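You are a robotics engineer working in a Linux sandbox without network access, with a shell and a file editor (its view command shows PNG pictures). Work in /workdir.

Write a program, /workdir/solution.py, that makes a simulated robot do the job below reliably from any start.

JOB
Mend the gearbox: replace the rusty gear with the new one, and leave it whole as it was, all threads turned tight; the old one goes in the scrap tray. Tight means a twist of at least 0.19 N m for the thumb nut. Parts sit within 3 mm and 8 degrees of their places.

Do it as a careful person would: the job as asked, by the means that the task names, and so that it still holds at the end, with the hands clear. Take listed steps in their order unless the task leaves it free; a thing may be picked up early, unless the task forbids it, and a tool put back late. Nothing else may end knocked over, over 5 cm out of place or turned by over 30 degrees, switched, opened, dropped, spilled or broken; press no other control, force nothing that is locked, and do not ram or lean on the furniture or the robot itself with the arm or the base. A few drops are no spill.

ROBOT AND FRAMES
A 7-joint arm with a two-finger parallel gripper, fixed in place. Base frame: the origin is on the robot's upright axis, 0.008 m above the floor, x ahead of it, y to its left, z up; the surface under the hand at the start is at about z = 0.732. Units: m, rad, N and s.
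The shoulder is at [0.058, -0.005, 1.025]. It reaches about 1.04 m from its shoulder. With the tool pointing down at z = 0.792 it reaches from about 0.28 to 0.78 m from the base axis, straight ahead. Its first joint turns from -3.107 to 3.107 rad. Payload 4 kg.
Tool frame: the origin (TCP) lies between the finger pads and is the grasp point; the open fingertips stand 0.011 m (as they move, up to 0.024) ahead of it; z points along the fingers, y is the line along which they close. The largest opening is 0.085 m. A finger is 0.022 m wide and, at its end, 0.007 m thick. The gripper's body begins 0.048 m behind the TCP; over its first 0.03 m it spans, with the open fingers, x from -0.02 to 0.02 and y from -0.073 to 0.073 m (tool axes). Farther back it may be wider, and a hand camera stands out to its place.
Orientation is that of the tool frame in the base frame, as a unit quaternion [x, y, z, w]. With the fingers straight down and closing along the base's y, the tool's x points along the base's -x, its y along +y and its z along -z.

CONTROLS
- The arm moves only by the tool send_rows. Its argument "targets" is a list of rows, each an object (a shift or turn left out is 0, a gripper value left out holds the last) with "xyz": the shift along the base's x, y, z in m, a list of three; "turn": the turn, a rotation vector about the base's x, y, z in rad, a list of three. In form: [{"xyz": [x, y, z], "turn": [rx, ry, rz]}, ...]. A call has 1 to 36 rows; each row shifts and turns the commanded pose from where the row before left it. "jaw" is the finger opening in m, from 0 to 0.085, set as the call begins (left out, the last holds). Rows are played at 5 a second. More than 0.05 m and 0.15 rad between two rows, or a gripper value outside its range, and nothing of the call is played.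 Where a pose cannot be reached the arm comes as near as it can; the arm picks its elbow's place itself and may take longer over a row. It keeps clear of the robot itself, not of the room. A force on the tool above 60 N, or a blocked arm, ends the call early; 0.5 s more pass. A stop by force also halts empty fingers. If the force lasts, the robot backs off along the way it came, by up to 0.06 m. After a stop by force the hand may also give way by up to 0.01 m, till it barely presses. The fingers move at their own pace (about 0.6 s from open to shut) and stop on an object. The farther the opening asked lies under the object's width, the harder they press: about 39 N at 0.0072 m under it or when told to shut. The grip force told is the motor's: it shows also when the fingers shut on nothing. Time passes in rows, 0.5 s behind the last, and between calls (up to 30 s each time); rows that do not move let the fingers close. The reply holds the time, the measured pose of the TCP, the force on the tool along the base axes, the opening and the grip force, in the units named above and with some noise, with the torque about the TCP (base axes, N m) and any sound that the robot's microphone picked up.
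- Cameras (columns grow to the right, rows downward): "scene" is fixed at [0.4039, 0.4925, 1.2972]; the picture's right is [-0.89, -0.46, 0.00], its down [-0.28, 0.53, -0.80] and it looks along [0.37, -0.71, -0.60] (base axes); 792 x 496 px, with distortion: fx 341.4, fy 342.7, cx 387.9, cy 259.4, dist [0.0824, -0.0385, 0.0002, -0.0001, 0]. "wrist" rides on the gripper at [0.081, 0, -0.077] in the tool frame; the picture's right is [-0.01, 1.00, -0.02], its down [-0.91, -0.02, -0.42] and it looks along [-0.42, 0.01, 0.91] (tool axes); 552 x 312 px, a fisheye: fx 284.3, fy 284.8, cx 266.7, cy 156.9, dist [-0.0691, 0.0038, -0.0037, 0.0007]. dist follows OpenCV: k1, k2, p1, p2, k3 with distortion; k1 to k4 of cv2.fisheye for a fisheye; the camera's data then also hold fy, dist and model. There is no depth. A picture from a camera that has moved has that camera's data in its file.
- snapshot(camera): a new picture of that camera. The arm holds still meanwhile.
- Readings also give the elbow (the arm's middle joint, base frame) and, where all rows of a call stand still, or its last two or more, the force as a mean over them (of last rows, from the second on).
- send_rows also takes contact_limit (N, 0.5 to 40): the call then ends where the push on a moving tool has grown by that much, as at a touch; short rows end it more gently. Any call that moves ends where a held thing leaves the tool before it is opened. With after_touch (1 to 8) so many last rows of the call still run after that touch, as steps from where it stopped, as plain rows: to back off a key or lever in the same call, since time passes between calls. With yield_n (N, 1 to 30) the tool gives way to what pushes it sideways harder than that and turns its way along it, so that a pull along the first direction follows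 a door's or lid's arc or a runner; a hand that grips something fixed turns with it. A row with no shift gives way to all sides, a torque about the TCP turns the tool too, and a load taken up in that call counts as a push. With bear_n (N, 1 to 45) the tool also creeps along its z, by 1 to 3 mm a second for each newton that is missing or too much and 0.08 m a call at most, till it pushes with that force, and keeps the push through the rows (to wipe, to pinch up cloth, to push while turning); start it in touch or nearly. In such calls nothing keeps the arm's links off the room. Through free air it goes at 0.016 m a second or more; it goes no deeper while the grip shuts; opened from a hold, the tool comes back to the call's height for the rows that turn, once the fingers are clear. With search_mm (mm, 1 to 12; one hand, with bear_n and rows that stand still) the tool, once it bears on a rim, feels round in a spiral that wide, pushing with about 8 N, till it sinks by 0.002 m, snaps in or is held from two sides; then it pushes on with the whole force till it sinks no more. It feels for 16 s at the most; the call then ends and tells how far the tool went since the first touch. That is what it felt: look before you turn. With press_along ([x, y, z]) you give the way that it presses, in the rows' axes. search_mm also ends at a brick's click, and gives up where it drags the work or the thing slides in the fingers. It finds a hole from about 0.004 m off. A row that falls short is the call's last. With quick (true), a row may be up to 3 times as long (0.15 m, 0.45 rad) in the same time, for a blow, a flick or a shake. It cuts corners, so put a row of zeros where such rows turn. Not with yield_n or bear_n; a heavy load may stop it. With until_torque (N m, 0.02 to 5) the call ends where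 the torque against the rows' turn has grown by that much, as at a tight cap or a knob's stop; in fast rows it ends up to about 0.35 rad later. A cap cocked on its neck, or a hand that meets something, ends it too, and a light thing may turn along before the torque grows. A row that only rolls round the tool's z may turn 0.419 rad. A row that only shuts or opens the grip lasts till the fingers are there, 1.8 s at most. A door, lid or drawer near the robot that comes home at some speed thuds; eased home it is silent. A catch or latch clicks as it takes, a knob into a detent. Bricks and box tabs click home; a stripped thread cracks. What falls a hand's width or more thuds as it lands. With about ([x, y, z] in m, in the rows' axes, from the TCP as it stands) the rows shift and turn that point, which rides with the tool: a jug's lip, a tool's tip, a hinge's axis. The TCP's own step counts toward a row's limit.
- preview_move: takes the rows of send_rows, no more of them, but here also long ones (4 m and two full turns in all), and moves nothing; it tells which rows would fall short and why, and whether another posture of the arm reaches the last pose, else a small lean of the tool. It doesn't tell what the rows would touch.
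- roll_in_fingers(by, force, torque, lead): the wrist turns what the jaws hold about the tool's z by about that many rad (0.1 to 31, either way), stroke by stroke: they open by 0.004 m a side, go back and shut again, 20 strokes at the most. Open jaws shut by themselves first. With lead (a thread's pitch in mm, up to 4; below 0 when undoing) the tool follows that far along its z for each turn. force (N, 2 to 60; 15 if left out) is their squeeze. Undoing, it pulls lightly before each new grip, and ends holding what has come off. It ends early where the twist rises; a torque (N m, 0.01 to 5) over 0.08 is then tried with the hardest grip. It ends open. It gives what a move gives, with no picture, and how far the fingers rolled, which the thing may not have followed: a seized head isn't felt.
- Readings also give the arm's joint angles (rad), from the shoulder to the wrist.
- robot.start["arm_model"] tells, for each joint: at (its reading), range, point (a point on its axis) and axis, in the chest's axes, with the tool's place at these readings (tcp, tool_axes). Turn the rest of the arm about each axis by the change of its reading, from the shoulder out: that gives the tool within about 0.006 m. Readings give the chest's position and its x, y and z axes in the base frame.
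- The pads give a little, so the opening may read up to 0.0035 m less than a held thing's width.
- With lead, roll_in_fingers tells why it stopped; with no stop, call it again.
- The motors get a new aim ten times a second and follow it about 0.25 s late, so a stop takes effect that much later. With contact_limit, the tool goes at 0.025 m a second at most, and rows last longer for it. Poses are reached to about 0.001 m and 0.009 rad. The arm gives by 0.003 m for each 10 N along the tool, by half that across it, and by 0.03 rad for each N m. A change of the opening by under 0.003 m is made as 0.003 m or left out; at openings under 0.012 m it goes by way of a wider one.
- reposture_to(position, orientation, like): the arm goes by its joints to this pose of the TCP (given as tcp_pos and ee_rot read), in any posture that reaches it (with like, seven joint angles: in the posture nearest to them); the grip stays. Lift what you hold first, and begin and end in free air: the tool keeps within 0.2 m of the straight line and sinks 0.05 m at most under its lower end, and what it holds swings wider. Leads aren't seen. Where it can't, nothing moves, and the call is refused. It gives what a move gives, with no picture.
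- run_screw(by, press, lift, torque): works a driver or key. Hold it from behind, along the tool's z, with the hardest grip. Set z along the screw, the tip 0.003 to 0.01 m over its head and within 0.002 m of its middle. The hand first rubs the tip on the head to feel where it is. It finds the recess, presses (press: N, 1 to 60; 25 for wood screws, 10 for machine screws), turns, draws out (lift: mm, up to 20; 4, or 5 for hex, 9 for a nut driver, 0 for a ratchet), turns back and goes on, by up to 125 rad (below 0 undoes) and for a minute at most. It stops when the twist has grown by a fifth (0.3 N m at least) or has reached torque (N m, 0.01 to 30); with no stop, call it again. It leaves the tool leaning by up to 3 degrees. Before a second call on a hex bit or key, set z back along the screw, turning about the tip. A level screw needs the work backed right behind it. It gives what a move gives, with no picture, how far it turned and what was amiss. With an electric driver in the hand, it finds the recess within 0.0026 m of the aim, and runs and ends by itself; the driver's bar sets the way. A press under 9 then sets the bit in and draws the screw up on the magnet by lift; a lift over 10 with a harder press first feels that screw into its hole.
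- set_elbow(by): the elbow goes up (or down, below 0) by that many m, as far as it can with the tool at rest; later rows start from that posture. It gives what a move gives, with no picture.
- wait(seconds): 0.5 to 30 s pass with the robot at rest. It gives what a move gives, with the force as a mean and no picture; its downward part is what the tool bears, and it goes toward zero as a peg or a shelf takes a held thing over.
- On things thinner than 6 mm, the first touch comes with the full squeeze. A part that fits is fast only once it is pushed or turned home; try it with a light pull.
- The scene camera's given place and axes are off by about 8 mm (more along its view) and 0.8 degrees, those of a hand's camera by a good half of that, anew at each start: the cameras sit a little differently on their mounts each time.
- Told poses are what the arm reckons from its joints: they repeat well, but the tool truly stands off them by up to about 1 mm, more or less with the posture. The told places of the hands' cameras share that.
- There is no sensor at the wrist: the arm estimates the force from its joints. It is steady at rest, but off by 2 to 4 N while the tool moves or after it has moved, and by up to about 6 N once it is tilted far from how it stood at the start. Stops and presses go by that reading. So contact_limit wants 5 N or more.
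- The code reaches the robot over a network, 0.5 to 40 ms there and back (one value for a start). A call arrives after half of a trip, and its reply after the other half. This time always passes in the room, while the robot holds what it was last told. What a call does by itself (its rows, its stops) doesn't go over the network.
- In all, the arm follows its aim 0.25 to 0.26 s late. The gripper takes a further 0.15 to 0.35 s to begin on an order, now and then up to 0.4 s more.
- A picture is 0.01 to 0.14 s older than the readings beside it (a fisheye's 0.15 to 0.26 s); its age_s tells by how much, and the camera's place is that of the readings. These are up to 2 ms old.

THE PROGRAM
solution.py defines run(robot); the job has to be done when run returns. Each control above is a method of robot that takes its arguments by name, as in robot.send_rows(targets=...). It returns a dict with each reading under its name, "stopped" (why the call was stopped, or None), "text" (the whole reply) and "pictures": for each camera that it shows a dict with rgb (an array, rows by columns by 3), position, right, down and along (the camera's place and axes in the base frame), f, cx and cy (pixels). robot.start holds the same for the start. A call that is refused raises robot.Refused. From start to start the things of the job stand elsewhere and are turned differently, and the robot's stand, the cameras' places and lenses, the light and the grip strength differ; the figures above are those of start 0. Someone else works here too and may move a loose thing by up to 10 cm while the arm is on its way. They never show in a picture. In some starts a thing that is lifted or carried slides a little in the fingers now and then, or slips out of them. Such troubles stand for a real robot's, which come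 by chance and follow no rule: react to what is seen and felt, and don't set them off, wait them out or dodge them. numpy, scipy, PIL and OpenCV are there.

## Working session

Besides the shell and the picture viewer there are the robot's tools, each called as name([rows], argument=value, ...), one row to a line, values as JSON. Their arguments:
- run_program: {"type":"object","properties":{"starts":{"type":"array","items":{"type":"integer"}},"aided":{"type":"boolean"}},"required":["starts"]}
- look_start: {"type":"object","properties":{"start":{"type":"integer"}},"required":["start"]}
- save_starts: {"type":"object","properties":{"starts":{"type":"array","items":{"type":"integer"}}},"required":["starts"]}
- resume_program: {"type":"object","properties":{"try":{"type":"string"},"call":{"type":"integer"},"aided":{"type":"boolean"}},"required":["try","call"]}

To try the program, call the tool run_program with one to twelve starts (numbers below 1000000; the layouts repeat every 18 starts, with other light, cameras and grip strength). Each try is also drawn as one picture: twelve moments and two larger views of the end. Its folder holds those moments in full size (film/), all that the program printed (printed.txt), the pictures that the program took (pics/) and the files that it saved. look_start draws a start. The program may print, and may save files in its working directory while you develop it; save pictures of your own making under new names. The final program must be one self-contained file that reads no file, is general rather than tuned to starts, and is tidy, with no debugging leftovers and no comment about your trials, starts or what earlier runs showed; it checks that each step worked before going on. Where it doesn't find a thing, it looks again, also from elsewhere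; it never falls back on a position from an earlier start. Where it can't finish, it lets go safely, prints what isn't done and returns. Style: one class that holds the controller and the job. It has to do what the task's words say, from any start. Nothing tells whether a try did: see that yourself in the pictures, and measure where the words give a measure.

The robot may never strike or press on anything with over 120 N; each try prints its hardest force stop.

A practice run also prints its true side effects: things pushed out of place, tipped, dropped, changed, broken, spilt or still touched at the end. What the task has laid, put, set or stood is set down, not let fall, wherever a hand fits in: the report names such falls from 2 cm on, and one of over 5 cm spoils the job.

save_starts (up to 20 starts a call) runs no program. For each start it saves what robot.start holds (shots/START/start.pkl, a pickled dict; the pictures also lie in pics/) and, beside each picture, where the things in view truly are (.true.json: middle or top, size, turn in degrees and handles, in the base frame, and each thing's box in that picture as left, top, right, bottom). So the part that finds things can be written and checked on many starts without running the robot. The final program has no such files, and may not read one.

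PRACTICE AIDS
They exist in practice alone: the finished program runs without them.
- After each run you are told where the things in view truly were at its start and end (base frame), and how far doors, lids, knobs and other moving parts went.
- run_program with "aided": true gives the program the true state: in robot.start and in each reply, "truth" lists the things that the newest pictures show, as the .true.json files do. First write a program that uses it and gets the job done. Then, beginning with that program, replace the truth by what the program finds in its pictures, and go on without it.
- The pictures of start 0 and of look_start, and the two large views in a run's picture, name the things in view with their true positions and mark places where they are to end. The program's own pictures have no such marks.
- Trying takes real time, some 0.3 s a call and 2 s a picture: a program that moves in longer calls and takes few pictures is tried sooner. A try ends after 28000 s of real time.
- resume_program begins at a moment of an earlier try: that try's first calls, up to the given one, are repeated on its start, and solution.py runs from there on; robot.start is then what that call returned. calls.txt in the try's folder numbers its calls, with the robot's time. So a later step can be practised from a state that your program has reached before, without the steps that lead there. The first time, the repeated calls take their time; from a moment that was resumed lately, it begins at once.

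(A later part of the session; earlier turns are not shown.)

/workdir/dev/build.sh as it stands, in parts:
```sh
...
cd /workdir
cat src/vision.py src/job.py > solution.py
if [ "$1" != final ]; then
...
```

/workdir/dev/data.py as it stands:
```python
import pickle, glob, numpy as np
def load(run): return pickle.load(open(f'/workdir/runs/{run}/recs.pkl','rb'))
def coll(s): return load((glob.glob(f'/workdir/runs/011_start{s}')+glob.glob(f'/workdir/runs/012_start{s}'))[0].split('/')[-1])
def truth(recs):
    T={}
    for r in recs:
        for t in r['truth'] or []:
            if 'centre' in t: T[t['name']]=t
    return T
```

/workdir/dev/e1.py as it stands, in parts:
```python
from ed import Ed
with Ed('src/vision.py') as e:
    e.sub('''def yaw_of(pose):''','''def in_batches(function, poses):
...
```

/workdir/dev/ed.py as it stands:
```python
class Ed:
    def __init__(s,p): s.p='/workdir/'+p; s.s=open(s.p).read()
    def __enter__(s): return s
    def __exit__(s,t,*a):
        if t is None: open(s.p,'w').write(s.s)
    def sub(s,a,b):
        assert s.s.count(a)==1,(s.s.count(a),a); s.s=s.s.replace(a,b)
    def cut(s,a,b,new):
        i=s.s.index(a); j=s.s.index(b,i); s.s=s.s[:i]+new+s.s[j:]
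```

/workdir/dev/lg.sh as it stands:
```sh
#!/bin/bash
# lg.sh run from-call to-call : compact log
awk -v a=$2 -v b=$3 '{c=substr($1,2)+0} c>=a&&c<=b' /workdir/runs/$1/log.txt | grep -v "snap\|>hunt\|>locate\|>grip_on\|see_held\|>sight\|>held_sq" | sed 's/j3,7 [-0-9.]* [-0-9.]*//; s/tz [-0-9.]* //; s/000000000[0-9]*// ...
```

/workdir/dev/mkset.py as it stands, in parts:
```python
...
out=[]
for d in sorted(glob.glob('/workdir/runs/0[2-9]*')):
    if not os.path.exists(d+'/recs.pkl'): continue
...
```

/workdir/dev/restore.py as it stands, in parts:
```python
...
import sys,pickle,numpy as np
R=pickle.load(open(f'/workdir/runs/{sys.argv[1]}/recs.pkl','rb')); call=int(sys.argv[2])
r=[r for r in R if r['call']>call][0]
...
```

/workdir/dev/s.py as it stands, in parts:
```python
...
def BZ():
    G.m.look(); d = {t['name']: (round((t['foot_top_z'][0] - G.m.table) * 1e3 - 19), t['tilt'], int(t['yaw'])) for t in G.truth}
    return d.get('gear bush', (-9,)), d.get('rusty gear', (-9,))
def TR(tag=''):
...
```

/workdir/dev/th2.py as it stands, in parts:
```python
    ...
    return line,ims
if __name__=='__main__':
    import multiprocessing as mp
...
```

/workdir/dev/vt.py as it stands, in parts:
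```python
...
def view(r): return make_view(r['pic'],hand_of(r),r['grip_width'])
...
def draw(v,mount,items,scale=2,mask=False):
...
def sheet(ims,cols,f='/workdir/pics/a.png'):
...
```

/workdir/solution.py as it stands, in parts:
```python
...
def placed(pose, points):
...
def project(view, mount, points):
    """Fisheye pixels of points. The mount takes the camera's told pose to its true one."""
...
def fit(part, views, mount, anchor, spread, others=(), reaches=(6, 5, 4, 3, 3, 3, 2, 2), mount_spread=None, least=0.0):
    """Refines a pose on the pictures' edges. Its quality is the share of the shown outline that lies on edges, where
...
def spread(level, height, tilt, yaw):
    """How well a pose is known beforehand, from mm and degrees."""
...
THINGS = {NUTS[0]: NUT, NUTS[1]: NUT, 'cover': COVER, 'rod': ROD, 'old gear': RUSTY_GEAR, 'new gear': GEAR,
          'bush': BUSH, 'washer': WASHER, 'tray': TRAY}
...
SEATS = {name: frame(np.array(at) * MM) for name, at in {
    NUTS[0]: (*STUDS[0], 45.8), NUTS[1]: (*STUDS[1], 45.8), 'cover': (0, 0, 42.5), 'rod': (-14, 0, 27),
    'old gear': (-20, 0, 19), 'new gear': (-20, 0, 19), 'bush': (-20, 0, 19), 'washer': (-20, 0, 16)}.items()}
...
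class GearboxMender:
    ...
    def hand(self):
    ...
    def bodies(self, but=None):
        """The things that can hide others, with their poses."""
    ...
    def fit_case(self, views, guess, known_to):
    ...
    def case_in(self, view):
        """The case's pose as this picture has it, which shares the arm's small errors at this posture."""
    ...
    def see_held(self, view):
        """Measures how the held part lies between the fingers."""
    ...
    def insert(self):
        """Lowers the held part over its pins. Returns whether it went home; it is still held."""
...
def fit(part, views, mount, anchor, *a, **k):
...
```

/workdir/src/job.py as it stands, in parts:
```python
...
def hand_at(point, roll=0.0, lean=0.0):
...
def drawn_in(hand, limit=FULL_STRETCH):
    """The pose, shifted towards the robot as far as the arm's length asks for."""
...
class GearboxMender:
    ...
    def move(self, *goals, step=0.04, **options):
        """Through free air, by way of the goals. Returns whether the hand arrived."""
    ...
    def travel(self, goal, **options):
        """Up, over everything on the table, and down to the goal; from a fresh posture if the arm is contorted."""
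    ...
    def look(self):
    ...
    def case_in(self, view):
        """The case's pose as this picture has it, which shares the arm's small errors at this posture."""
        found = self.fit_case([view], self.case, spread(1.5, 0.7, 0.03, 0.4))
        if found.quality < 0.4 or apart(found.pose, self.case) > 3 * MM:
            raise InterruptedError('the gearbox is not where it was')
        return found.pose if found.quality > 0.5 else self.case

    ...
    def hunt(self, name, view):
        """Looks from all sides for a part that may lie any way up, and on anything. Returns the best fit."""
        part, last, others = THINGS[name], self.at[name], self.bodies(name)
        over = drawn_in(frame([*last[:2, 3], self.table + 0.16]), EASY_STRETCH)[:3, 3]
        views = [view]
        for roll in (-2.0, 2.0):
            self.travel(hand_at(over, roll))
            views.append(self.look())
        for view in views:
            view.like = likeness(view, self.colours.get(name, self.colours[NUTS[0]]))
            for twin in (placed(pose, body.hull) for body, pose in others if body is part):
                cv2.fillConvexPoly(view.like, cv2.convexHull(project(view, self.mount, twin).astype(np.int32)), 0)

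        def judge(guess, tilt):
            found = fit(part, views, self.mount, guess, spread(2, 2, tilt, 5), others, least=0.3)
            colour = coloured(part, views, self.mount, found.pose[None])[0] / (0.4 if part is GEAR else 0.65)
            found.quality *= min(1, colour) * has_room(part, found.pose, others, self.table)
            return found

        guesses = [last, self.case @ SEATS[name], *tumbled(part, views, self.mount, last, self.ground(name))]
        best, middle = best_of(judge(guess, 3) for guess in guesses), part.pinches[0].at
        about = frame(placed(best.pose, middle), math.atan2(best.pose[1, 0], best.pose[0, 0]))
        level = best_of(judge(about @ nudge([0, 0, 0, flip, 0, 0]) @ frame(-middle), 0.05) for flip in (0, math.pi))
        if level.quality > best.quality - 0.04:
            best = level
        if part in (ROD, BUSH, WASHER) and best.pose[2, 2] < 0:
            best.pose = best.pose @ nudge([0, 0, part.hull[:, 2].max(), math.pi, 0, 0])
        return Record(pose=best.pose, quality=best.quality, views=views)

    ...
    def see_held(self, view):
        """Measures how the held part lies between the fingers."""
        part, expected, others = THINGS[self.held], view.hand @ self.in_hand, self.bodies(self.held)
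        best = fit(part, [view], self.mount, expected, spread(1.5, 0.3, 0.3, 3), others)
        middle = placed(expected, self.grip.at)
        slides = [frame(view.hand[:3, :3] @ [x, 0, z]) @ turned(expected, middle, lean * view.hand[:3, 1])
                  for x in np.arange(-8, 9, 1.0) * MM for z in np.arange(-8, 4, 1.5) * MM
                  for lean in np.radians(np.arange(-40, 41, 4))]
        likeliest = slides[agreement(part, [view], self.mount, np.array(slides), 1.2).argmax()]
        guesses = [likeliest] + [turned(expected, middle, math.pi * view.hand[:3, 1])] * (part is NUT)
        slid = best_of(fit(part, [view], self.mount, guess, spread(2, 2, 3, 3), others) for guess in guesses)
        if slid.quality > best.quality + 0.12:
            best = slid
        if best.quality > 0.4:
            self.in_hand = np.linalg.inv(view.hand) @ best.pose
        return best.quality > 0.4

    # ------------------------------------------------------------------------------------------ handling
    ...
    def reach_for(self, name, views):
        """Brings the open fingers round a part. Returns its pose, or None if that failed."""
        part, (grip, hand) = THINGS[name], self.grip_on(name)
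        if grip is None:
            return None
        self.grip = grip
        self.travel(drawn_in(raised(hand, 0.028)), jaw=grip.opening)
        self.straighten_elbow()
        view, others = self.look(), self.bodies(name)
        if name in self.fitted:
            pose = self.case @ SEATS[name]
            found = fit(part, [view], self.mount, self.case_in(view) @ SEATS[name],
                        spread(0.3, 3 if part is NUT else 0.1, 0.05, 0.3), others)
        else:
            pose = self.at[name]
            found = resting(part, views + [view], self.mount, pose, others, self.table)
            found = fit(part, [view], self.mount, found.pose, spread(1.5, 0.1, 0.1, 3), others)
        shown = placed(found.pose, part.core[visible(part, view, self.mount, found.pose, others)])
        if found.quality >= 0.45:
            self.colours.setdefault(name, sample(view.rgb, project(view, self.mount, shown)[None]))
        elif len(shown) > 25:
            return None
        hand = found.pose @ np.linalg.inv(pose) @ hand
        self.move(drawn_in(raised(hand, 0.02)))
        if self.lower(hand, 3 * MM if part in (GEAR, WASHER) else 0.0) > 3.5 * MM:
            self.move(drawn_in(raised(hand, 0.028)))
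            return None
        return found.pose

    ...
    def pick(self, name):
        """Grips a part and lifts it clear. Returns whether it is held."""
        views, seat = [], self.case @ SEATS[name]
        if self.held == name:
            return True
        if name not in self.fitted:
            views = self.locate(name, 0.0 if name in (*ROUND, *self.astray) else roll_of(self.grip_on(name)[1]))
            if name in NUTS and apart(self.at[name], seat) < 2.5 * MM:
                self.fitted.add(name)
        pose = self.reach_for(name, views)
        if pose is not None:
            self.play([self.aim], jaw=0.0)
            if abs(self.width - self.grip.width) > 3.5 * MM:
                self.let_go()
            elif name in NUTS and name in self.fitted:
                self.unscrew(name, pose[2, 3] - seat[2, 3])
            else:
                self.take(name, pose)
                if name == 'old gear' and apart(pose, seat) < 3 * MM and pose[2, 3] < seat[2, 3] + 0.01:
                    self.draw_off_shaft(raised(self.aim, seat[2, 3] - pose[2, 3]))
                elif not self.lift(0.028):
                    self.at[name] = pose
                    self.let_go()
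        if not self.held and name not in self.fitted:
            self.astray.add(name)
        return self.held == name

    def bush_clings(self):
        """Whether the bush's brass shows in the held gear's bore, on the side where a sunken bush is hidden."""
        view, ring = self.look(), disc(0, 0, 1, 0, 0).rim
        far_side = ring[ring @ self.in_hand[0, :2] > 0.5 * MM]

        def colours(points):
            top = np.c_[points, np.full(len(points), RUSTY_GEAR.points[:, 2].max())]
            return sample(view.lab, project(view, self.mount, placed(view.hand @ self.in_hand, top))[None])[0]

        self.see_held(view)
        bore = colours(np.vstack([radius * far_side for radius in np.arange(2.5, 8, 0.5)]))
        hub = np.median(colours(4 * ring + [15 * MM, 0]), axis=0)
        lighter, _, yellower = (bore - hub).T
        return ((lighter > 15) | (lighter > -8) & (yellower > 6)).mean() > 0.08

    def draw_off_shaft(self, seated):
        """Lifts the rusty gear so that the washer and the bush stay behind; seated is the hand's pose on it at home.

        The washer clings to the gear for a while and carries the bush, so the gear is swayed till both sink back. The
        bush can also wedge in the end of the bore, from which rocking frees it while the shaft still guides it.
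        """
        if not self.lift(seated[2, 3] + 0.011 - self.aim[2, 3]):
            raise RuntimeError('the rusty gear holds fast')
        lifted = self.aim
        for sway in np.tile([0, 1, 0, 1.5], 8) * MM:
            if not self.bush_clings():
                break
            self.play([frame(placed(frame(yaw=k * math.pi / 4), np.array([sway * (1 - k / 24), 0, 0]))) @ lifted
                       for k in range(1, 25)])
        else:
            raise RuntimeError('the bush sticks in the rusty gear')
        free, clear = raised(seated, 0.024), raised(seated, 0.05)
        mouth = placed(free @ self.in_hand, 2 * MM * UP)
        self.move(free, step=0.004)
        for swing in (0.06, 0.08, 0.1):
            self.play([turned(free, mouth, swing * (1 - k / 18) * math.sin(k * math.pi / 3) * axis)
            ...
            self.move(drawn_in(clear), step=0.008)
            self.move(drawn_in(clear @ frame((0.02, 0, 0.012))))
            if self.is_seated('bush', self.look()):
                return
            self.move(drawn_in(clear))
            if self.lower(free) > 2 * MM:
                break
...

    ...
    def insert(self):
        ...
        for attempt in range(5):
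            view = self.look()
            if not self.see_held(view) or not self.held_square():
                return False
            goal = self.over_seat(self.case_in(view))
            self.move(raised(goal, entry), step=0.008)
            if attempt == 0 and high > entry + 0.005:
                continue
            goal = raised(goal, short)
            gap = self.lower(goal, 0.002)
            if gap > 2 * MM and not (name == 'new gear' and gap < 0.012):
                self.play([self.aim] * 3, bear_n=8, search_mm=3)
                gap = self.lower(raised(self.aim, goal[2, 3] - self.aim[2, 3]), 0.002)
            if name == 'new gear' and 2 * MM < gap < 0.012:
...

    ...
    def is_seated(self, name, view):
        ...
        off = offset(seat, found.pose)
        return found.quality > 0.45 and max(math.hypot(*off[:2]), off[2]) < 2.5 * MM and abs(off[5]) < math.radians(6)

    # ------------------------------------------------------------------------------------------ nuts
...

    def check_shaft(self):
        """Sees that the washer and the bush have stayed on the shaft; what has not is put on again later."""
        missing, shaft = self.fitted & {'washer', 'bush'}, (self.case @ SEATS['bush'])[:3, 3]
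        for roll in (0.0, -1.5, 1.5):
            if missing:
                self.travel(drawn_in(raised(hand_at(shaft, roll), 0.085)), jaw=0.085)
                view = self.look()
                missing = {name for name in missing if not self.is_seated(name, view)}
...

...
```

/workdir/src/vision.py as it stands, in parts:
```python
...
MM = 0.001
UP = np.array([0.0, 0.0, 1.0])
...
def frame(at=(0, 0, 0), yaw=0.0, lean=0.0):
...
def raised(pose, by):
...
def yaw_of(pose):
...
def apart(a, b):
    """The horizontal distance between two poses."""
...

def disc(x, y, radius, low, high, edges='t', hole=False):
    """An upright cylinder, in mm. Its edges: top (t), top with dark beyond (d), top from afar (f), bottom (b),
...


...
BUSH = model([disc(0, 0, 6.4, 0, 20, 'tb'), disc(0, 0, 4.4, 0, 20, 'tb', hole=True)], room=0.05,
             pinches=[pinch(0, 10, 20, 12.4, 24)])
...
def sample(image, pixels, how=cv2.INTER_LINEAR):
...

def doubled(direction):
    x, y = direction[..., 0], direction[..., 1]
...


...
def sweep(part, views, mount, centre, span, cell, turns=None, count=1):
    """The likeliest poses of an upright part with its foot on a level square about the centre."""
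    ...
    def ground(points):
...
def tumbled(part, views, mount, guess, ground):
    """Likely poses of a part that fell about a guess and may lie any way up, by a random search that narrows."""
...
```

View /workdir/runs/033_start50/film.png

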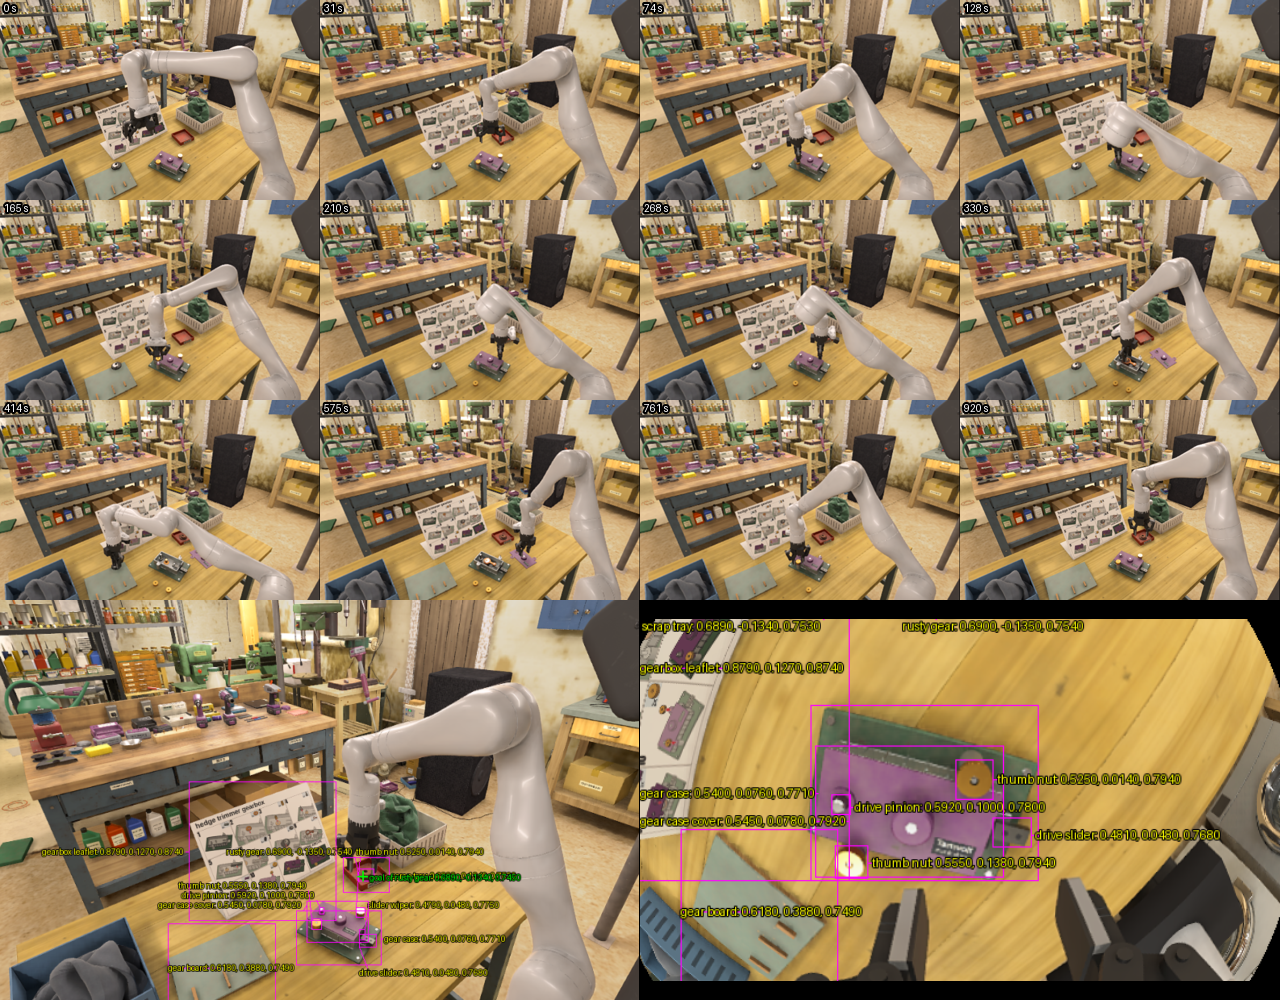

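```bash
cd /workdir; grep -A3 "^\[170 .*>sight" runs/033_start41/log.txt | cut -c1-130;  dev/lg.sh 033_start41 157 246 150 | grep "fit GEAR\|in hand\|HUNT\|held_sq\|fit COVER\|TOUCH"; echo; grep -E "HUNT|!|<put_on False|<take_off False" runs/033_start45/log.txt | cut -c1-150
```

```text
[170 484]    >sight ['new gear'] 
[170 484]      fit GEAR 1 q 0.67 d [-0.6, -0.5, -0.4, -0.0, 0.0, -0.0] at [613.9, 86.7, 741.6]
[170 484]      fit GEAR 1 q 0.68 d [-0.4, -0.4, -0.4, 0.0, 0.0, 8.8] at [614.2, 86.6, 741.6]
[170 484]      fit GEAR 1 q 0.63 d [-0.4, -0.4, -0.4, -0.0, 0.0, -10.0] at [614.1, 86.4, 741.6]
157 <held_square False
159 fit GEAR 1 q 0.63 d [0.4,-1.2,-0.0,-4.5,-0.7,-2.7] at [618.3,87.4,767.8]
159 in hand [12.9,-5.8,-0.9,-16.3,-20.5,75.6]
161 send 12 {'cl': 6} p [610.1,77.1,776.5] e [0.2,-0.5,5.8] f [0.0,-0.9,1.5] w 0.0289 stopped in row 12: TOUCH
170 fit GEAR 1 q 0.22 d [0.5,0.7,-0.1,2.5,-0.3,7.1] at [620.0,102.5,742.3]
174 HUNT new gear 0.81 [614.0,86.1,745.0] tilt 4 [([0.614,0.085,0.751],0)]
176 fit GEAR 1 q 0.61 d [0.2,0.1,-0.0,0.0,0.0,0.8] at [614.2,85.9,740.8]
178 send 12 {'cl': 6} p [615.1,81.6,774.0] e [0.3,0.4,2.7] f [-0.2,-1.1,1.7] w 0.038 stopped in row 12: TOUCH
180 <held_square False
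182 fit GEAR 1 q 0.49 d [-0.7,-0.1,-0.3,-1.3,3.3,0.4] at [616.9,76.9,754.8]
182 in hand [-0.8,0.1,-0.3,-0.0,3.6,-0.4]
184 send 12 {'cl': 6} p [616.7,81.3,775.5] e [1.2,-0.3,4.8] f [-1.6,-0.7,0.7] w 0.03 stopped in row 12: TOUCH
193 fit GEAR 1 q 0.2 d [0.1,0.8,0.7,1.0,-0.8,-0.3] at [619.5,102.0,743.1]
197 HUNT new gear 0.78 [615.5,85.2,745.7] tilt 0 [([0.615,0.085,0.751],0)]
199 fit GEAR 1 q 0.6 d [0.1,-0.3,-0.0,0.0,0.0,0.5] at [614.9,85.8,741.4]
203 <held_square True
205 fit GEAR 1 q 0.49 d [-0.7,-0.1,-0.4,-0.1,3.8,0.2] at [622.3,271.3,801.7]
205 in hand [-0.6,-0.1,1.0,0.0,0.1,0.0]
205 <held_square True
207 fit GEAR 1 q 0.53 d [-0.6,0.7,-0.7,2.2,2.1,-0.4] at [622.3,271.1,779.1]
207 in hand [-0.7,0.2,0.9,0.0,0.2,-0.5]
207 <held_square True
209 send 12 {'cl': 6} p [621.2,271.6,793.8] e [0.3,0.2,2.6] f [0.4,0.1,2.2] w 0.03 stopped in row 12: TOUCH
212 fit GEAR 1 q 0.66 d [0.4,0.2,-1.0,0.1,0.5,-2.9] at [617.0,276.3,759.5]
220 <held_square True
222 in hand [-0.0,-0.0,-0.3,0.0,-0.1,-0.7]
222 <held_square True
224 in hand [0.1,0.0,-0.3,0.0,-0.2,-0.6]
224 <held_square True
231 fit COVER 1 q 0.29 d [-0.2,-0.7,-0.1,-0.0,0.0,1.1] at [494.3,420.6,742.1]
233 fit COVER 1 q 0.93 d [0.1,-0.2,-0.0,0.0,-0.0,-0.1] at [494.8,421.3,742.4]
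237 <held_square True
239 fit COVER 1 q 0.92 d [-0.0,-0.2,-0.2,-0.3,1.5,-0.1] at [630.5,260.7,803.7]
239 in hand [0.8,-0.2,-7.7,-0.3,-2.4,0.1]
239 <held_square False
241 fit COVER 1 q 0.91 d [0.0,0.2,0.5,-0.1,-0.2,0.1] at [494.0,421.5,764.5]
241 in hand [0.8,0.0,-7.7,-0.3,-2.6,0.2]
243 send 12 {'cl': 6} p [499.9,418.6,780.4] e [0.2,0.4,6.1] f [-0.1,0.0,0.9] w 0.0333 stopped in row 12: TOUCH

[163 453]    <put_on False
[172 476]    <put_on False
[183 504]    HUNT new gear 0.4 [544.9, 67.8, 791.1] tilt 125 [([0.425, -0.069, 0.745], 0)]
[189 524]    HUNT new gear 0.23 [549.2, 62.5, 792.5] tilt 180 [([0.425, -0.069, 0.745], 0)]
[195 546]    HUNT new gear 0.81 [424.9, -70.2, 738.6] tilt 0 [([0.425, -0.069, 0.745], 0)]
[201 567]    HUNT new gear 0.84 [424.5, -69.6, 738.6] tilt 0 [([0.425, -0.069, 0.745], 0)]
```

```bash
cd /workdir; dev/lg.sh 033_start45 157 180 150 | grep -v "follow\|>put\|>pick"; cat > dev/q.py <<'E'
import re,sys,glob,collections,numpy as np
Q=collections.defaultdict(list)
for pat in sys.argv[1:]:
  for d in sorted(glob.glob(f'/workdir/runs/{pat}_*')):
    ctx=None; cur={}
    def close():
        for k,v in cur.items(): Q[(ctx,k)].append((v[-1] if ctx=='reach_for' else max(v),d[-11:].replace('_start','/')+':'+call0))
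        cur.clear()
    for l in open(d+'/log.txt'):
        m=re.search(r'^\[(\d+).*?>(\w+)',l)
        if m and m[2]!='grip_on': close(); ctx=m[2]; call0=m[1]
        m=re.search(r'fit (\w+) \d q ([\d.]+)',l)
        if m: cur.setdefault(m[1],[]).append(float(m[2]))
    close()
for k in sorted(Q):
    v=sorted(Q[k]); print(*k,len(v),'med',np.median([a for a,_ in v]).round(2),' '.join(f'{a}@{b}' for a,b in v[:3]))
E
python3 dev/q.py 033 031
```

```text
157 fit GEAR 1 q 0.58 d [-1.1,-0.8,-1.4,-3.2,4.3,-2.1] at [593.0,55.0,791.7]
157 in hand [-0.2,1.5,2.9,0.0,-0.1,-1.3]
157 <held_square False
157 <insert False
157 >park [] new gear
158 send 18 p [469.4,-101.9,787.3] e [-0.3,-0.3,-1.0] f [0.5,-1.7,-2.4] w 0.0292 
159 fit GEAR 1 q 0.65 d [-1.4,-2.4,-1.7,-4.2,6.4,-1.3] at [470.3,-104.6,747.3]
159 in hand [0.2,1.3,2.9,0.0,-0.0,-0.7]
160 send 5 p [469.5,-100.8,780.4] e [-0.1,0.3,0.1] f [0.8,-1.4,-1.6] w 0.0292 
161 send 12 {'cl': 6} p [469.3,-101.4,767.3] e [-0.3,-0.3,7.0] f [-0.1,-0.3,0.3] w 0.0288 stopped in row 10: TOUCH
162 send 1 {'jaw': 0.038} p [469.2,-101.4,767.2] e [-0.4,-0.3,-0.1] f [0.4,-0.4,-0.6] w 0.0384 
163 send 6 p [469.7,-101.3,797.4] e [0.1,-0.2,0.1] f [0.9,-0.6,-0.9] w 0.0384 
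163 <put_on False
164 send 6 p [469.2,-101.1,827.2] e [-0.4,0.1,-0.1] f [-0.4,-1.7,-1.5] w 0.0384 
165 send 29 {'jaw': 0.085} p [601.3,48.6,925.7] e [-1.1,-0.8,0.5] f [0.3,-0.6,-0.6] w 0.0851 
167 send 18 {'jaw': 0.085} p [602.6,49.8,925.3] e [0.2,0.4,0.1] f [0.4,-1.4,-0.9] w 0.0851 
168 fit OPEN 2 q 0.49 d [0.0,-0.5,-0.0,-0.0,0.0,0.0] at [589.7,59.1,735.2]
168 PLAN new gear 38 roll 2.38 tilt 0.0 pinch [-0.0,-0.0,-20.0]
169 send 11 {'jaw': 0.085} p [468.0,-95.2,885.8] e [0.6,0.4,0.6] f [0.4,-1.3,-1.4] w 0.0851 
170 fit GEAR 1 q 0.78 d [1.8,0.1,-3.6,0.6,0.7,-5.7] at [471.1,-96.3,731.4]
170 <sight True
170 >reach_for ['new gear'] 
170 PLAN new gear 38 roll 2.16 tilt 0.0 pinch [-0.0,0.0,-20.0]
171 send 9 {'jaw': 0.038} p [470.1,-102.1,793.9] e [0.4,0.9,0.1] f [1.0,-0.3,-1.0] w 0.0375 
172 fit GEAR 1 q 0.03 d [0.4,-0.4,0.0,-0.0,0.0,1.1] at [467.5,-98.0,732.4]
172 <pick False
172 <put_on False
173 send 6 p [469.7,-102.1,823.9] e [-0.0,0.7,0.1] f [0.7,-0.5,-2.2] w 0.0375 
174 send 28 {'jaw': 0.085} p [602.2,49.4,925.7] e [-0.4,0.1,0.5] f [0.6,-1.7,-0.9] w 0.0849 
176 send 18 {'jaw': 0.085} p [602.5,49.0,925.5] e [-0.1,-0.3,0.3] f [-0.7,-0.9,-0.4] w 0.0849 
177 fit OPEN 2 q 0.52 d [1.1,-0.1,0.0,-0.0,-0.0,-0.0] at [590.9,58.5,735.2]
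178 send 13 {'jaw': 0.085} p [466.9,-96.9,882.8] e [-0.2,-0.3,0.1] f [-0.2,-0.5,-0.4] w 0.0849 
180 send 18 p [467.3,-96.8,894.3] e [0.2,-0.2,-0.9] f [0.7,-0.9,-1.1] w 0.0849 
follow_case OPEN 41 med 0.93 0.77@033/50:156 0.78@031/30:281 0.83@031/30:329
follow_case SHUT 38 med 0.92 0.87@031/29:160 0.87@031/33:206 0.89@031/29:108
held_square OPEN 97 med 0.91 0.57@031/32:389 0.74@033/45:247 0.77@033/48:197
held_square SHUT 38 med 0.84 0.51@031/36:273 0.64@033/44:281 0.66@031/38:506
is_seated BUSH 40 med 0.69 0.42@033/44:133 0.45@033/49:143 0.49@033/52:133
is_seated COVER 19 med 0.91 0.87@033/44:219 0.88@033/49:223 0.89@031/37:246
is_seated GEAR 19 med 0.65 0.45@033/48:185 0.53@033/43:183 0.55@033/44:185
is_seated OPEN 97 med 0.89 0.75@031/32:257 0.75@031/32:257 0.75@031/32:362
is_seated ROD 19 med 0.94 0.83@031/37:231 0.84@033/44:204 0.85@033/47:199
is_seated SHUT 19 med 0.89 0.78@033/52:211 0.79@033/44:219 0.86@033/47:214
is_seated WASHER 19 med 1.0 0.91@033/48:147 0.96@031/34:159 0.96@031/35:185
nut_height NUT 314 med 0.87 0.46@031/36:236 0.46@031/36:246 0.47@031/36:231
nut_height SHUT 314 med 0.77 0.46@033/52:231 0.48@033/52:246 0.49@033/51:248
reach_for COVER 43 med 0.92 0.88@031/31:113 0.88@031/34:110 0.88@031/36:92
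reach_for GEAR 38 med 0.62 0.03@033/45:170 0.5@031/32:321 0.55@033/48:168
reach_for NUT 126 med 0.96 0.07@031/29:144 0.1@031/29:170 0.13@031/33:164
reach_for OPEN 42 med 0.89 0.75@031/32:153 0.75@031/32:186 0.77@033/48:106
reach_for ROD 46 med 0.9 0.56@031/38:376 0.66@031/38:360 0.67@031/32:173
reach_for RUSTY 33 med 0.8 0.57@031/30:274 0.6@031/30:355 0.65@031/30:225
reach_for SHUT 64 med 0.91 0.67@031/35:29 0.73@033/45:29 0.77@031/34:29
see_held COVER 43 med 0.94 0.83@031/30:175 0.86@031/31:256 0.89@033/52:206
see_held GEAR 58 med 0.64 0.5@033/46:161 0.52@033/46:159 0.54@031/32:357
see_held NUT 91 med 0.98 0.68@031/38:128 0.77@031/30:115 0.77@031/32:476
see_held ROD 59 med 0.93 0.71@031/37:222 0.73@033/50:206 0.74@031/32:372
see_held RUSTY 136 med 0.78 0.64@033/51:137 0.65@033/51:130 0.67@031/31:146
sight COVER 42 med 0.94 0.9@031/30:180 0.9@031/36:106 0.9@033/49:208
sight GEAR 60 med 0.96 0.8@031/36:167 0.8@033/45:170 0.82@031/32:343
sight NUT 85 med 0.97 0.86@033/50:230 0.87@031/35:395 0.87@033/50:59
sight ROD 40 med 0.92 0.76@033/44:117 0.79@031/30:193 0.8@031/36:145
sight TRAY 43 med 0.98 0.86@033/42:147 0.88@033/45:141 0.9@033/50:27
unfold COVER 2 med 0.94 0.92@031/30:145 0.95@031/32:138
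unfold GEAR 1 med 0.76 0.76@033/47:144
unfold NUT 2 med 0.96 0.94@031/33:80 0.99@031/38:158
unfold OPEN 2 med 0.92 0.9@031/32:335 0.93@033/52:156
unfold SHUT 9 med 0.94 0.9@031/33:80 0.93@031/30:145 0.93@031/32:481
```

```bash
cd /workdir/dev; cat > v3.py <<'E'
"""v3.py run:call:name ... draws the seated/held fit at the first snapshot from that call on"""
import sys; sys.path.insert(0,'/workdir')
from vt import *
import solution as S
def mk(r):
    m=S.GearboxMender(Record(start=r)); m.case,m.mount,m.at,m.fitted,m.held,m.in_hand=r['case'],r['mount'],dict(r['at']),set(r['fitted']),r['held'],r['in_hand']; m.table=m.case[2,3]
    if m.held: m.grip=S.THINGS[m.held].pinches[0]
    return m
if __name__=='__main__':
  ims=[]
  for a in sys.argv[1:]:
    run,call,name=a.split(':'); R=load(run.replace('/','_start')); r=[r for r in R if r['call']>=int(call)][0]; m=mk(r); v=view(r)
    if name=='case': f=m.fit_case([v],m.case,spread(1.5,.7,.03,.4)); part=S.SHUT_CASE; ims.append(cv2.resize(draw(v,m.mount,[(part,f.pose,[])],2),(540,480))); continue
    part=S.THINGS[name]
    if m.held==name: m.see_held(v); pose=v.hand@m.in_hand
    else: pose=fit(part,[v],m.mount,m.case_in(v)@S.SEATS[name],spread(.7,2,1,4),m.bodies(name)).pose
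    im=np.pad(draw(v,m.mount,[(part,pose,m.bodies(name))],4),((300,300),(300,300),(0,0))); p=(project(v,m.mount,placed(pose,part.hull.mean(0)))*4).astype(int)+300
    ims.append(im[p[1]-240:p[1]+240,p[0]-270:p[0]+270])
  sheet(ims,3)
E
python3 v3.py "033/48:185:new gear" "033/43:183:new gear" "033/46:161:new gear" 033/49:143:bush 033/44:133:bush 033/52:231:case
```

```text
(no output)
```

View /workdir/pics/a.png

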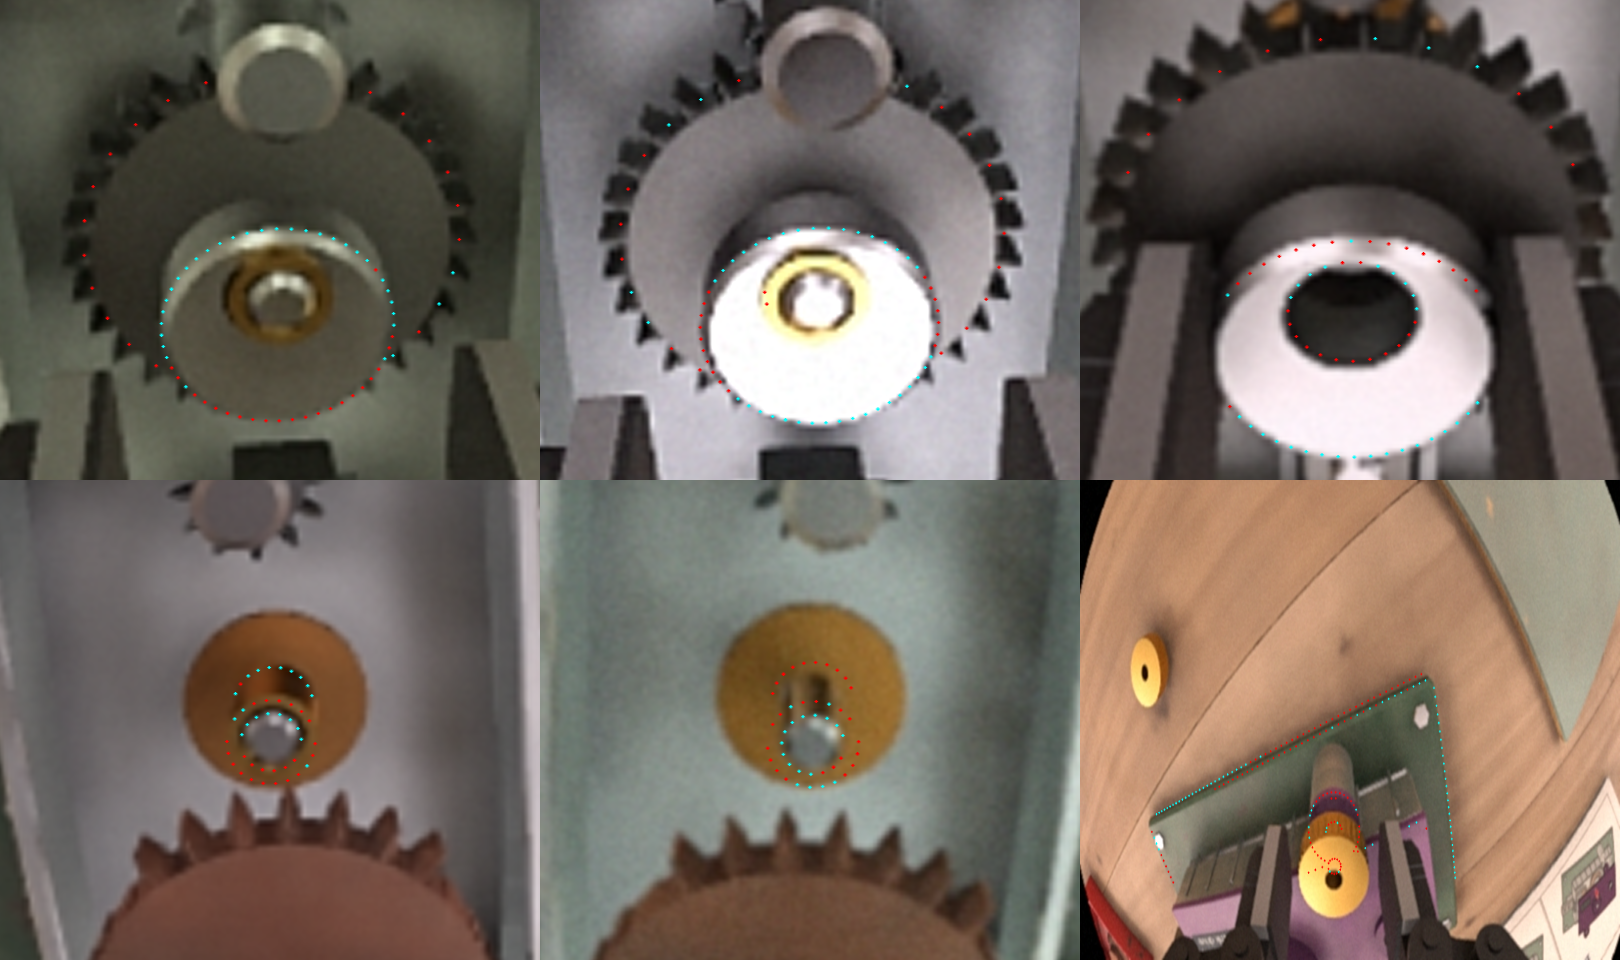

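```bash
cd /workdir/dev; cat > mkb.py <<'E'
import glob,os
from v3 import *
out=[]
for d in sorted(glob.glob('/workdir/runs/0[2-9]*')):
    if not os.path.exists(d+'/recs.pkl') or d.split('/')[-1]<'026': continue
    R=load(d.split('/')[-1])
    for i,r in enumerate(R):
        if r['tag'] in('check_shaft','draw_off_shaft','probe') and 'at' in r:
            seat=(r['case']@S.SEATS['bush'])[:3,3]
            on=any(t['name']=='gear bush' and 'centre' in t and np.linalg.norm(np.array(t['centre'])-seat-[0,0,.01])<.005 for t in r['truth'] or [])
            if r['truth']: out.append((d.split('/')[-1][1:].replace('_start','/')+f':{i}',on,r))
pickle.dump(out,open('bush.pkl','wb')); print(len(out),[o[0] for o in out if not o[1]])
E
python3 mkb.py; cat > tb2.py <<'E'
from v3 import *
B=pickle.load(open('bush.pkl','rb')); ims=[]
for k,on,r in sorted(B,key=lambda b:b[1]):
    v=view(r); p=project(v,r['mount'],placed(r['case'],np.array([-20,0,33])*MM)).astype(int)
    im=cv2.resize(np.asarray(r['pic']['rgb']).astype(np.uint8)[p[1]-28:p[1]+28,p[0]-28:p[0]+28],(140,140),interpolation=cv2.INTER_CUBIC); cv2.putText(im,k,(2,12),0,.4,(0,255,0) if on else (255,0,0)); ims.append(im)
sheet(ims,11)
E
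python3 tb2.py
```

```text
51 ['27/21:28', '27/21:29', '27/21:30', '33/44:29']
```

View /workdir/pics/a.png

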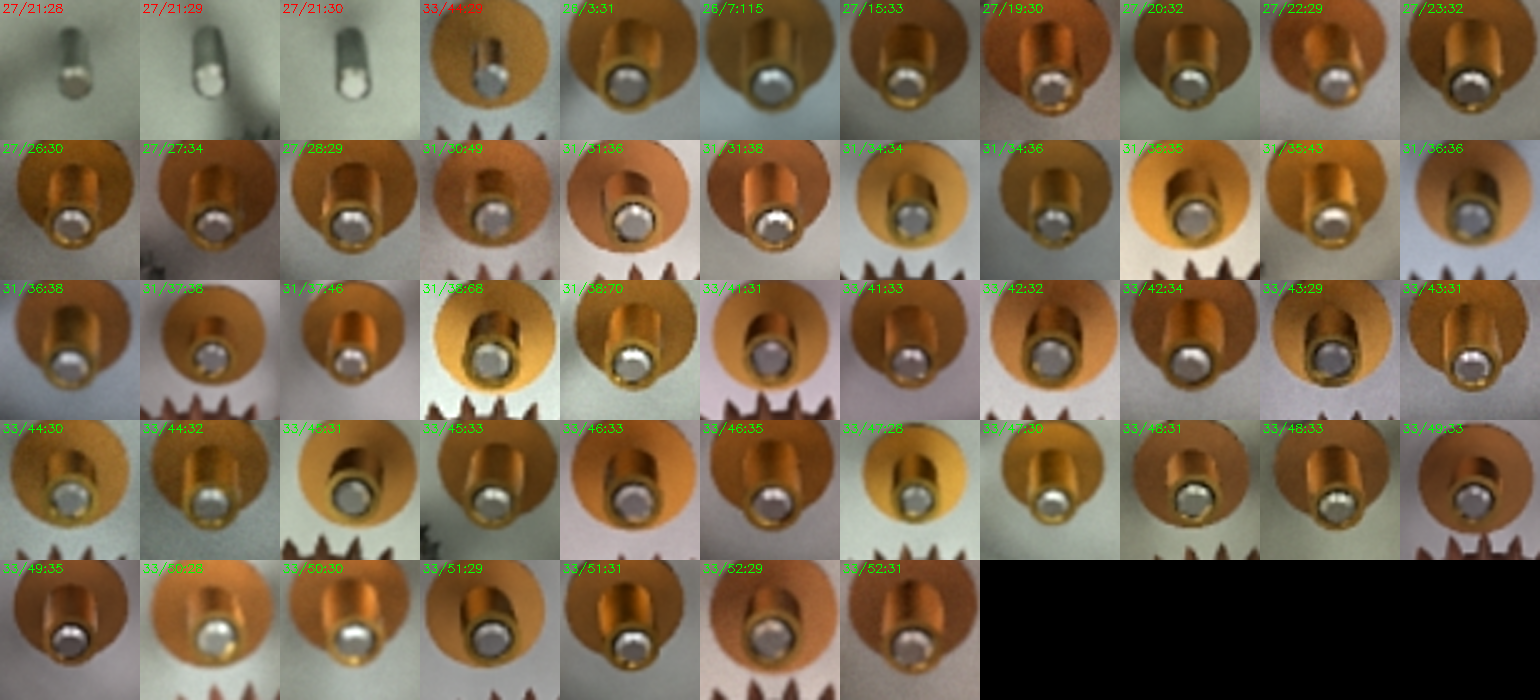

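```bash
cd /workdir/dev; cat > e2.py <<'E'
from ed import Ed
with Ed('src/vision.py') as e:
    e.sub('''def doubled(direction):''','''def brassy(view, mount, points, plain):
    """The share of the points that look like brass, dull or glaring, beside some points that are not brass."""
    colours, reference = (sample(view.lab, project(view, mount, p)[None])[0] for p in (points, plain))
    lighter, _, yellower = (colours - np.median(reference, axis=0)).T
    return ((lighter > 15) | (lighter > -8) & (yellower > 6) | (yellower > 12)).mean()


def doubled(direction):''')
E
cat > tb3.py <<'E'
from v3 import *
B=pickle.load(open('bush.pkl','rb'))
for k,on,r in sorted(B,key=lambda b:b[1]):
    m=mk(r); v=view(r); seat=m.case_in(v)@S.SEATS['bush']; f=fit(BUSH,[v],m.mount,seat,spread(.7,2,1,4),m.bodies('bush'))
    d=f.pose[:3,3]+.02*UP-(v.eye@m.mount)[:3,3]; a=math.atan2(d[1],d[0])+np.linspace(-.5,.5,7); t=math.hypot(*d[:2])/-d[2]
    if t<float(sys.argv[1]): continue
    P=lambda rad:f.pose[:3,3]+np.c_[rad*np.cos(a),rad*np.sin(a),20+0*a]*MM
    c,ref=(sample(v.lab,project(v,m.mount,P(x))[None])[0] for x in(5.3,9)); dd=c-np.median(ref,0)
    print(k,on,round(t,2),'q',round(f.quality,2),np.median(dd,0).round().astype(int).tolist(),end=' | ')
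E
python3 tb3.py 0.5; cat tb.py | head -30
```

```text
27/21:28 False 0.51 q 0.24 [0, 1, 0] | 27/21:30 False 0.5 q 0.27 [-9, 1, -1] | 26/3:31 True 0.5 q 0.85 [-25, 6, 26] | 26/7:115 True 0.55 q 0.64 [-24, 5, 19] | 27/15:33 True 0.54 q 0.78 [-1, 7, 30] | 27/19:30 True 0.59 q 0.78 [-17, 10, 26] | 27/20:32 True 0.56 q 0.84 [-19, 9, 19] | 27/22:29 True 0.57 q 0.72 [-24, 8, 20] | 27/23:32 True 0.58 q 0.64 [-19, 7, 22] | 27/26:30 True 0.57 q 0.8 [-11, 8, 26] | 27/27:34 True 0.55 q 0.73 [-3, 6, 23] | 27/28:29 True 0.53 q 0.76 [-17, 9, 28] | 31/31:38 True 0.56 q 0.74 [-20, 10, 27] | 31/34:36 True 0.53 q 0.78 [-12, 4, 23] | 31/35:43 True 0.57 q 0.78 [-16, 9, 27] | 31/36:38 True 0.59 q 0.77 [-12, 4, 24] | 31/37:46 True 0.53 q 0.65 [-27, 7, 24] | 31/38:70 True 0.52 q 0.71 [-31, 10, 30] | 33/41:33 True 0.51 q 0.67 [-17, 6, 28] | 33/42:34 True 0.55 q 0.66 [-30, 9, 22] | 33/43:31 True 0.59 q 0.74 [-14, 6, 34] | 33/44:32 True 0.55 q 0.78 [-13, 7, 28] | 33/45:33 True 0.55 q 0.74 [-9, 7, 22] | 33/46:35 True 0.58 q 0.67 [-17, 7, 28] | 33/47:30 True 0.61 q 0.66 [-12, 5, 29] | 33/48:33 True 0.59 q 0.71 [-28, 10, 17] | 33/50:30 True 0.58 q 0.69 [-14, 9, 32] | 33/51:31 True 0.59 q 0.76 [-19, 7, 26] | 33/52:31 True 0.53 q 0.73 [-12, 8, 23] | import sys; sys.path.insert(0,'/workdir')
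from vt import *
import solution as S, glob, inspect, textwrap
src=textwrap.dedent(inspect.getsource(S.GearboxMender.bush_clings.__wrapped__)).replace('.mean() > 0.08','.mean()'); exec(src,S.__dict__)
for d in sorted(glob.glob('/workdir/runs/02[167]_*')):
    R=load(d.split('/')[-1]); out=[]
    for r in R:
        if r['tag']!='bush_clings': continue
        m=S.GearboxMender(Record(start=r)); m.case,m.mount,m.at,m.fitted=r['case'],r['mount'],dict(r['at']),r['fitted']; m.held,m.in_hand,m.grip=r['held'],r['in_hand'],S.GEAR.pinches[0]
        m.look=lambda:view(r); T={t['name']:t['foot_top_z'][0] for t in r['truth'] if 'foot_top_z' in t}
        out.append('%d:%.2f'%(round((T['rusty gear']-T.get('gear bush',0))*1e3),S.bush_clings(m)))
    print(d[-11:],*out[:2],*out[2:][-2:])
```

```bash
cd /workdir/dev; cat > e2.py <<'E'
from ed import Ed
with Ed('src/vision.py') as e:
    e.sub('''def doubled(direction):''','''def brassy(view, mount, pose, points, plain):
    """The share of some points that look like brass, dull or glaring, beside plain ones; all in mm from the pose."""
    colours, reference = (sample(view.lab, project(view, mount, placed(pose, np.array(p) * MM))[None])[0]
                          for p in (points, plain))
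    lighter, _, yellower = (colours - np.median(reference, axis=0)).T
    return ((lighter > 15) | (yellower > np.where(lighter > -8, 6, 12))).mean()


def doubled(direction):''')
    e.sub('''def disc(x, y''','''def arc(x, radii, height, middle, half):
    """Level points at the radii from (x, 0), up to an angle to either side of a middle one."""
    return [(x + radius * math.cos(angle), radius * math.sin(angle), height)
            for radius in radii for angle in middle + np.linspace(-half, half, 5)]


def disc(x, y''')
with Ed('src/job.py') as e:
    e.cut('''        view, ring = self.look(), disc(0, 0, 1, 0, 0).rim''','''    def draw_off_shaft''','''        view = self.look()
        self.see_held(view)
        bore, hub = arc(0, np.arange(2.5, 8, 0.5), 17.9, -yaw_of(self.in_hand), 0.8), arc(15, (2, 4), 17.9, 0, 2.5)
        return brassy(view, self.mount, view.hand @ self.in_hand, bore, hub) > 0.08

    def bush_shows(self, view, pose):
        """Whether the far side of the bush's rim, seen aslant, stands out as brass against the case's floor."""
        away = pose[:3, 3] - view.eye[:3, 3]
        rim, floor = arc(0, [5.3], 20, 0, 0.5), [(5.3, y, 20) for y in (-10, -8, 8, 10)]
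        return brassy(view, self.mount, frame(pose[:3, 3], math.atan2(away[1], away[0])), rim, floor) > 0.5

''')
    e.sub('''        mouth = placed(free @ self.in_hand, 2 * MM * UP)
''','''        aside = min((clear @ frame((0, y, 0.012)) for y in (-0.075, 0.075)), key=stretch)
        mouth = placed(free @ self.in_hand, 2 * MM * UP)
''')
    e.sub('for swing in (0.06, 0.08, 0.1):','for swing in (0.07, 0.08, 0.1, 0.08, 0.1, 0.12):')
    e.sub('self.move(drawn_in(clear @ frame((0.02, 0, 0.012))))','self.move(drawn_in(raised(clear, 0.012)), drawn_in(aside), step=0.02)')
    e.sub('''            self.move(drawn_in(clear))
''','''            self.move(drawn_in(raised(clear, 0.012)), drawn_in(clear), step=0.02)
''')
    e.sub('''        return found.quality > 0.45 and max(math.hypot(*off[:2]), off[2]) < 2.5 * MM and abs(off[5]) < math.radians(6)
''','''        return (found.quality > (0.3 if name in ('bush', 'new gear') else 0.45)
                and max(math.hypot(*off[:2]), off[2]) < 2.5 * MM and abs(off[5]) < math.radians(6)
                and (name != 'bush' or self.bush_shows(view, found.pose)))
''')
    e.sub('''                self.travel(drawn_in(raised(hand_at(shaft, roll), 0.085)), jaw=0.085)
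''','''                self.travel(drawn_in(hand_at(shaft, roll) @ frame((-0.02, 0, 0.085))), jaw=0.085)
''')
    e.sub('for roll in (0.0, -1.5, 1.5):','for roll in (1.5, -1.5, 2.5):')
    e.sub('if found.quality < 0.4 or apart(found.pose, self.case)','if found.quality < 0.3 or apart(found.pose, self.case)')
    e.sub('''        guesses = [last, self.case @ SEATS[name], *tumbled(part, views, self.mount, last, self.ground(name))]
''','''        guesses = [last, self.case @ SEATS[name], *tumbled(part, views, self.mount, last, self.ground(name)),
                   *sweep(part, views, self.mount, np.array([*last[:2, 3], self.table]), 0.15, 0.0015, count=2)]
''')
    e.sub('''        if best.quality > 0.4:
            self.in_hand = np.linalg.inv(view.hand) @ best.pose
        return best.quality > 0.4
''','''        if best.quality > 0.35:
            self.in_hand = np.linalg.inv(view.hand) @ best.pose
        return best.quality > 0.35
''')
    e.sub('if found.quality >= 0.45:','if found.quality > 0.4:')
E
python3 e2.py; cd ..; dev/build.sh dev; cd dev; sed -i "s/.replace('.mean() > 0.08','.mean()')/.replace(' > 0.08','')/; s/02\[167\]_/0[23][137]_/" tb.py; python3 tb.py 2>&1 | tail -36 | sed 's/_start/\//' | tr '\n' '|'
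```

```text
/021/0 0:0.42 0:0.36 3:0.75 767:0.00|/021/1 0:0.36 1:0.44 15:0.00|021/11 0:0.35 0:0.33 0:0.36 14:0.00|021/12|/021/4 15:0.00|/021/6 1:0.40 15:0.00|/021/8 0:0.47 11:0.00 16:0.00|/021/9 0:0.33 11:0.00 12:0.00 17:0.00|023/10|027/15 0:0.44 0:0.42 0:0.42 10:0.00|027/18 12:0.00|027/19 0:0.31 0:0.29 11:0.00|027/20 0:0.35 10:0.00|027/21 0:0.35|027/22 0:0.45 11:0.00|027/23 0:0.31 0:0.29 0:0.29 11:0.00|027/24 11:0.00|027/25 0:0.44 0:0.42 0:0.42 11:0.00|027/26 0:0.36 0:0.38 11:0.00|027/27 0:0.35 0:0.38 2:0.44 11:0.00|027/28 0:0.40 11:0.00|031/29|031/30 11:0.00|031/31 0:0.40 0:0.40 0:0.40 11:0.00|Traceback (most recent call last):|  File "/workdir/dev/tb.py", line 11, in <module>|    out.append('%d:%.2f'%(round((T['rusty gear']-T.get('gear bush',0))*1e3),S.bush_clings(m)))|                                 ~^^^^^^^^^^^^^^|KeyError: 'rusty gear'|
```

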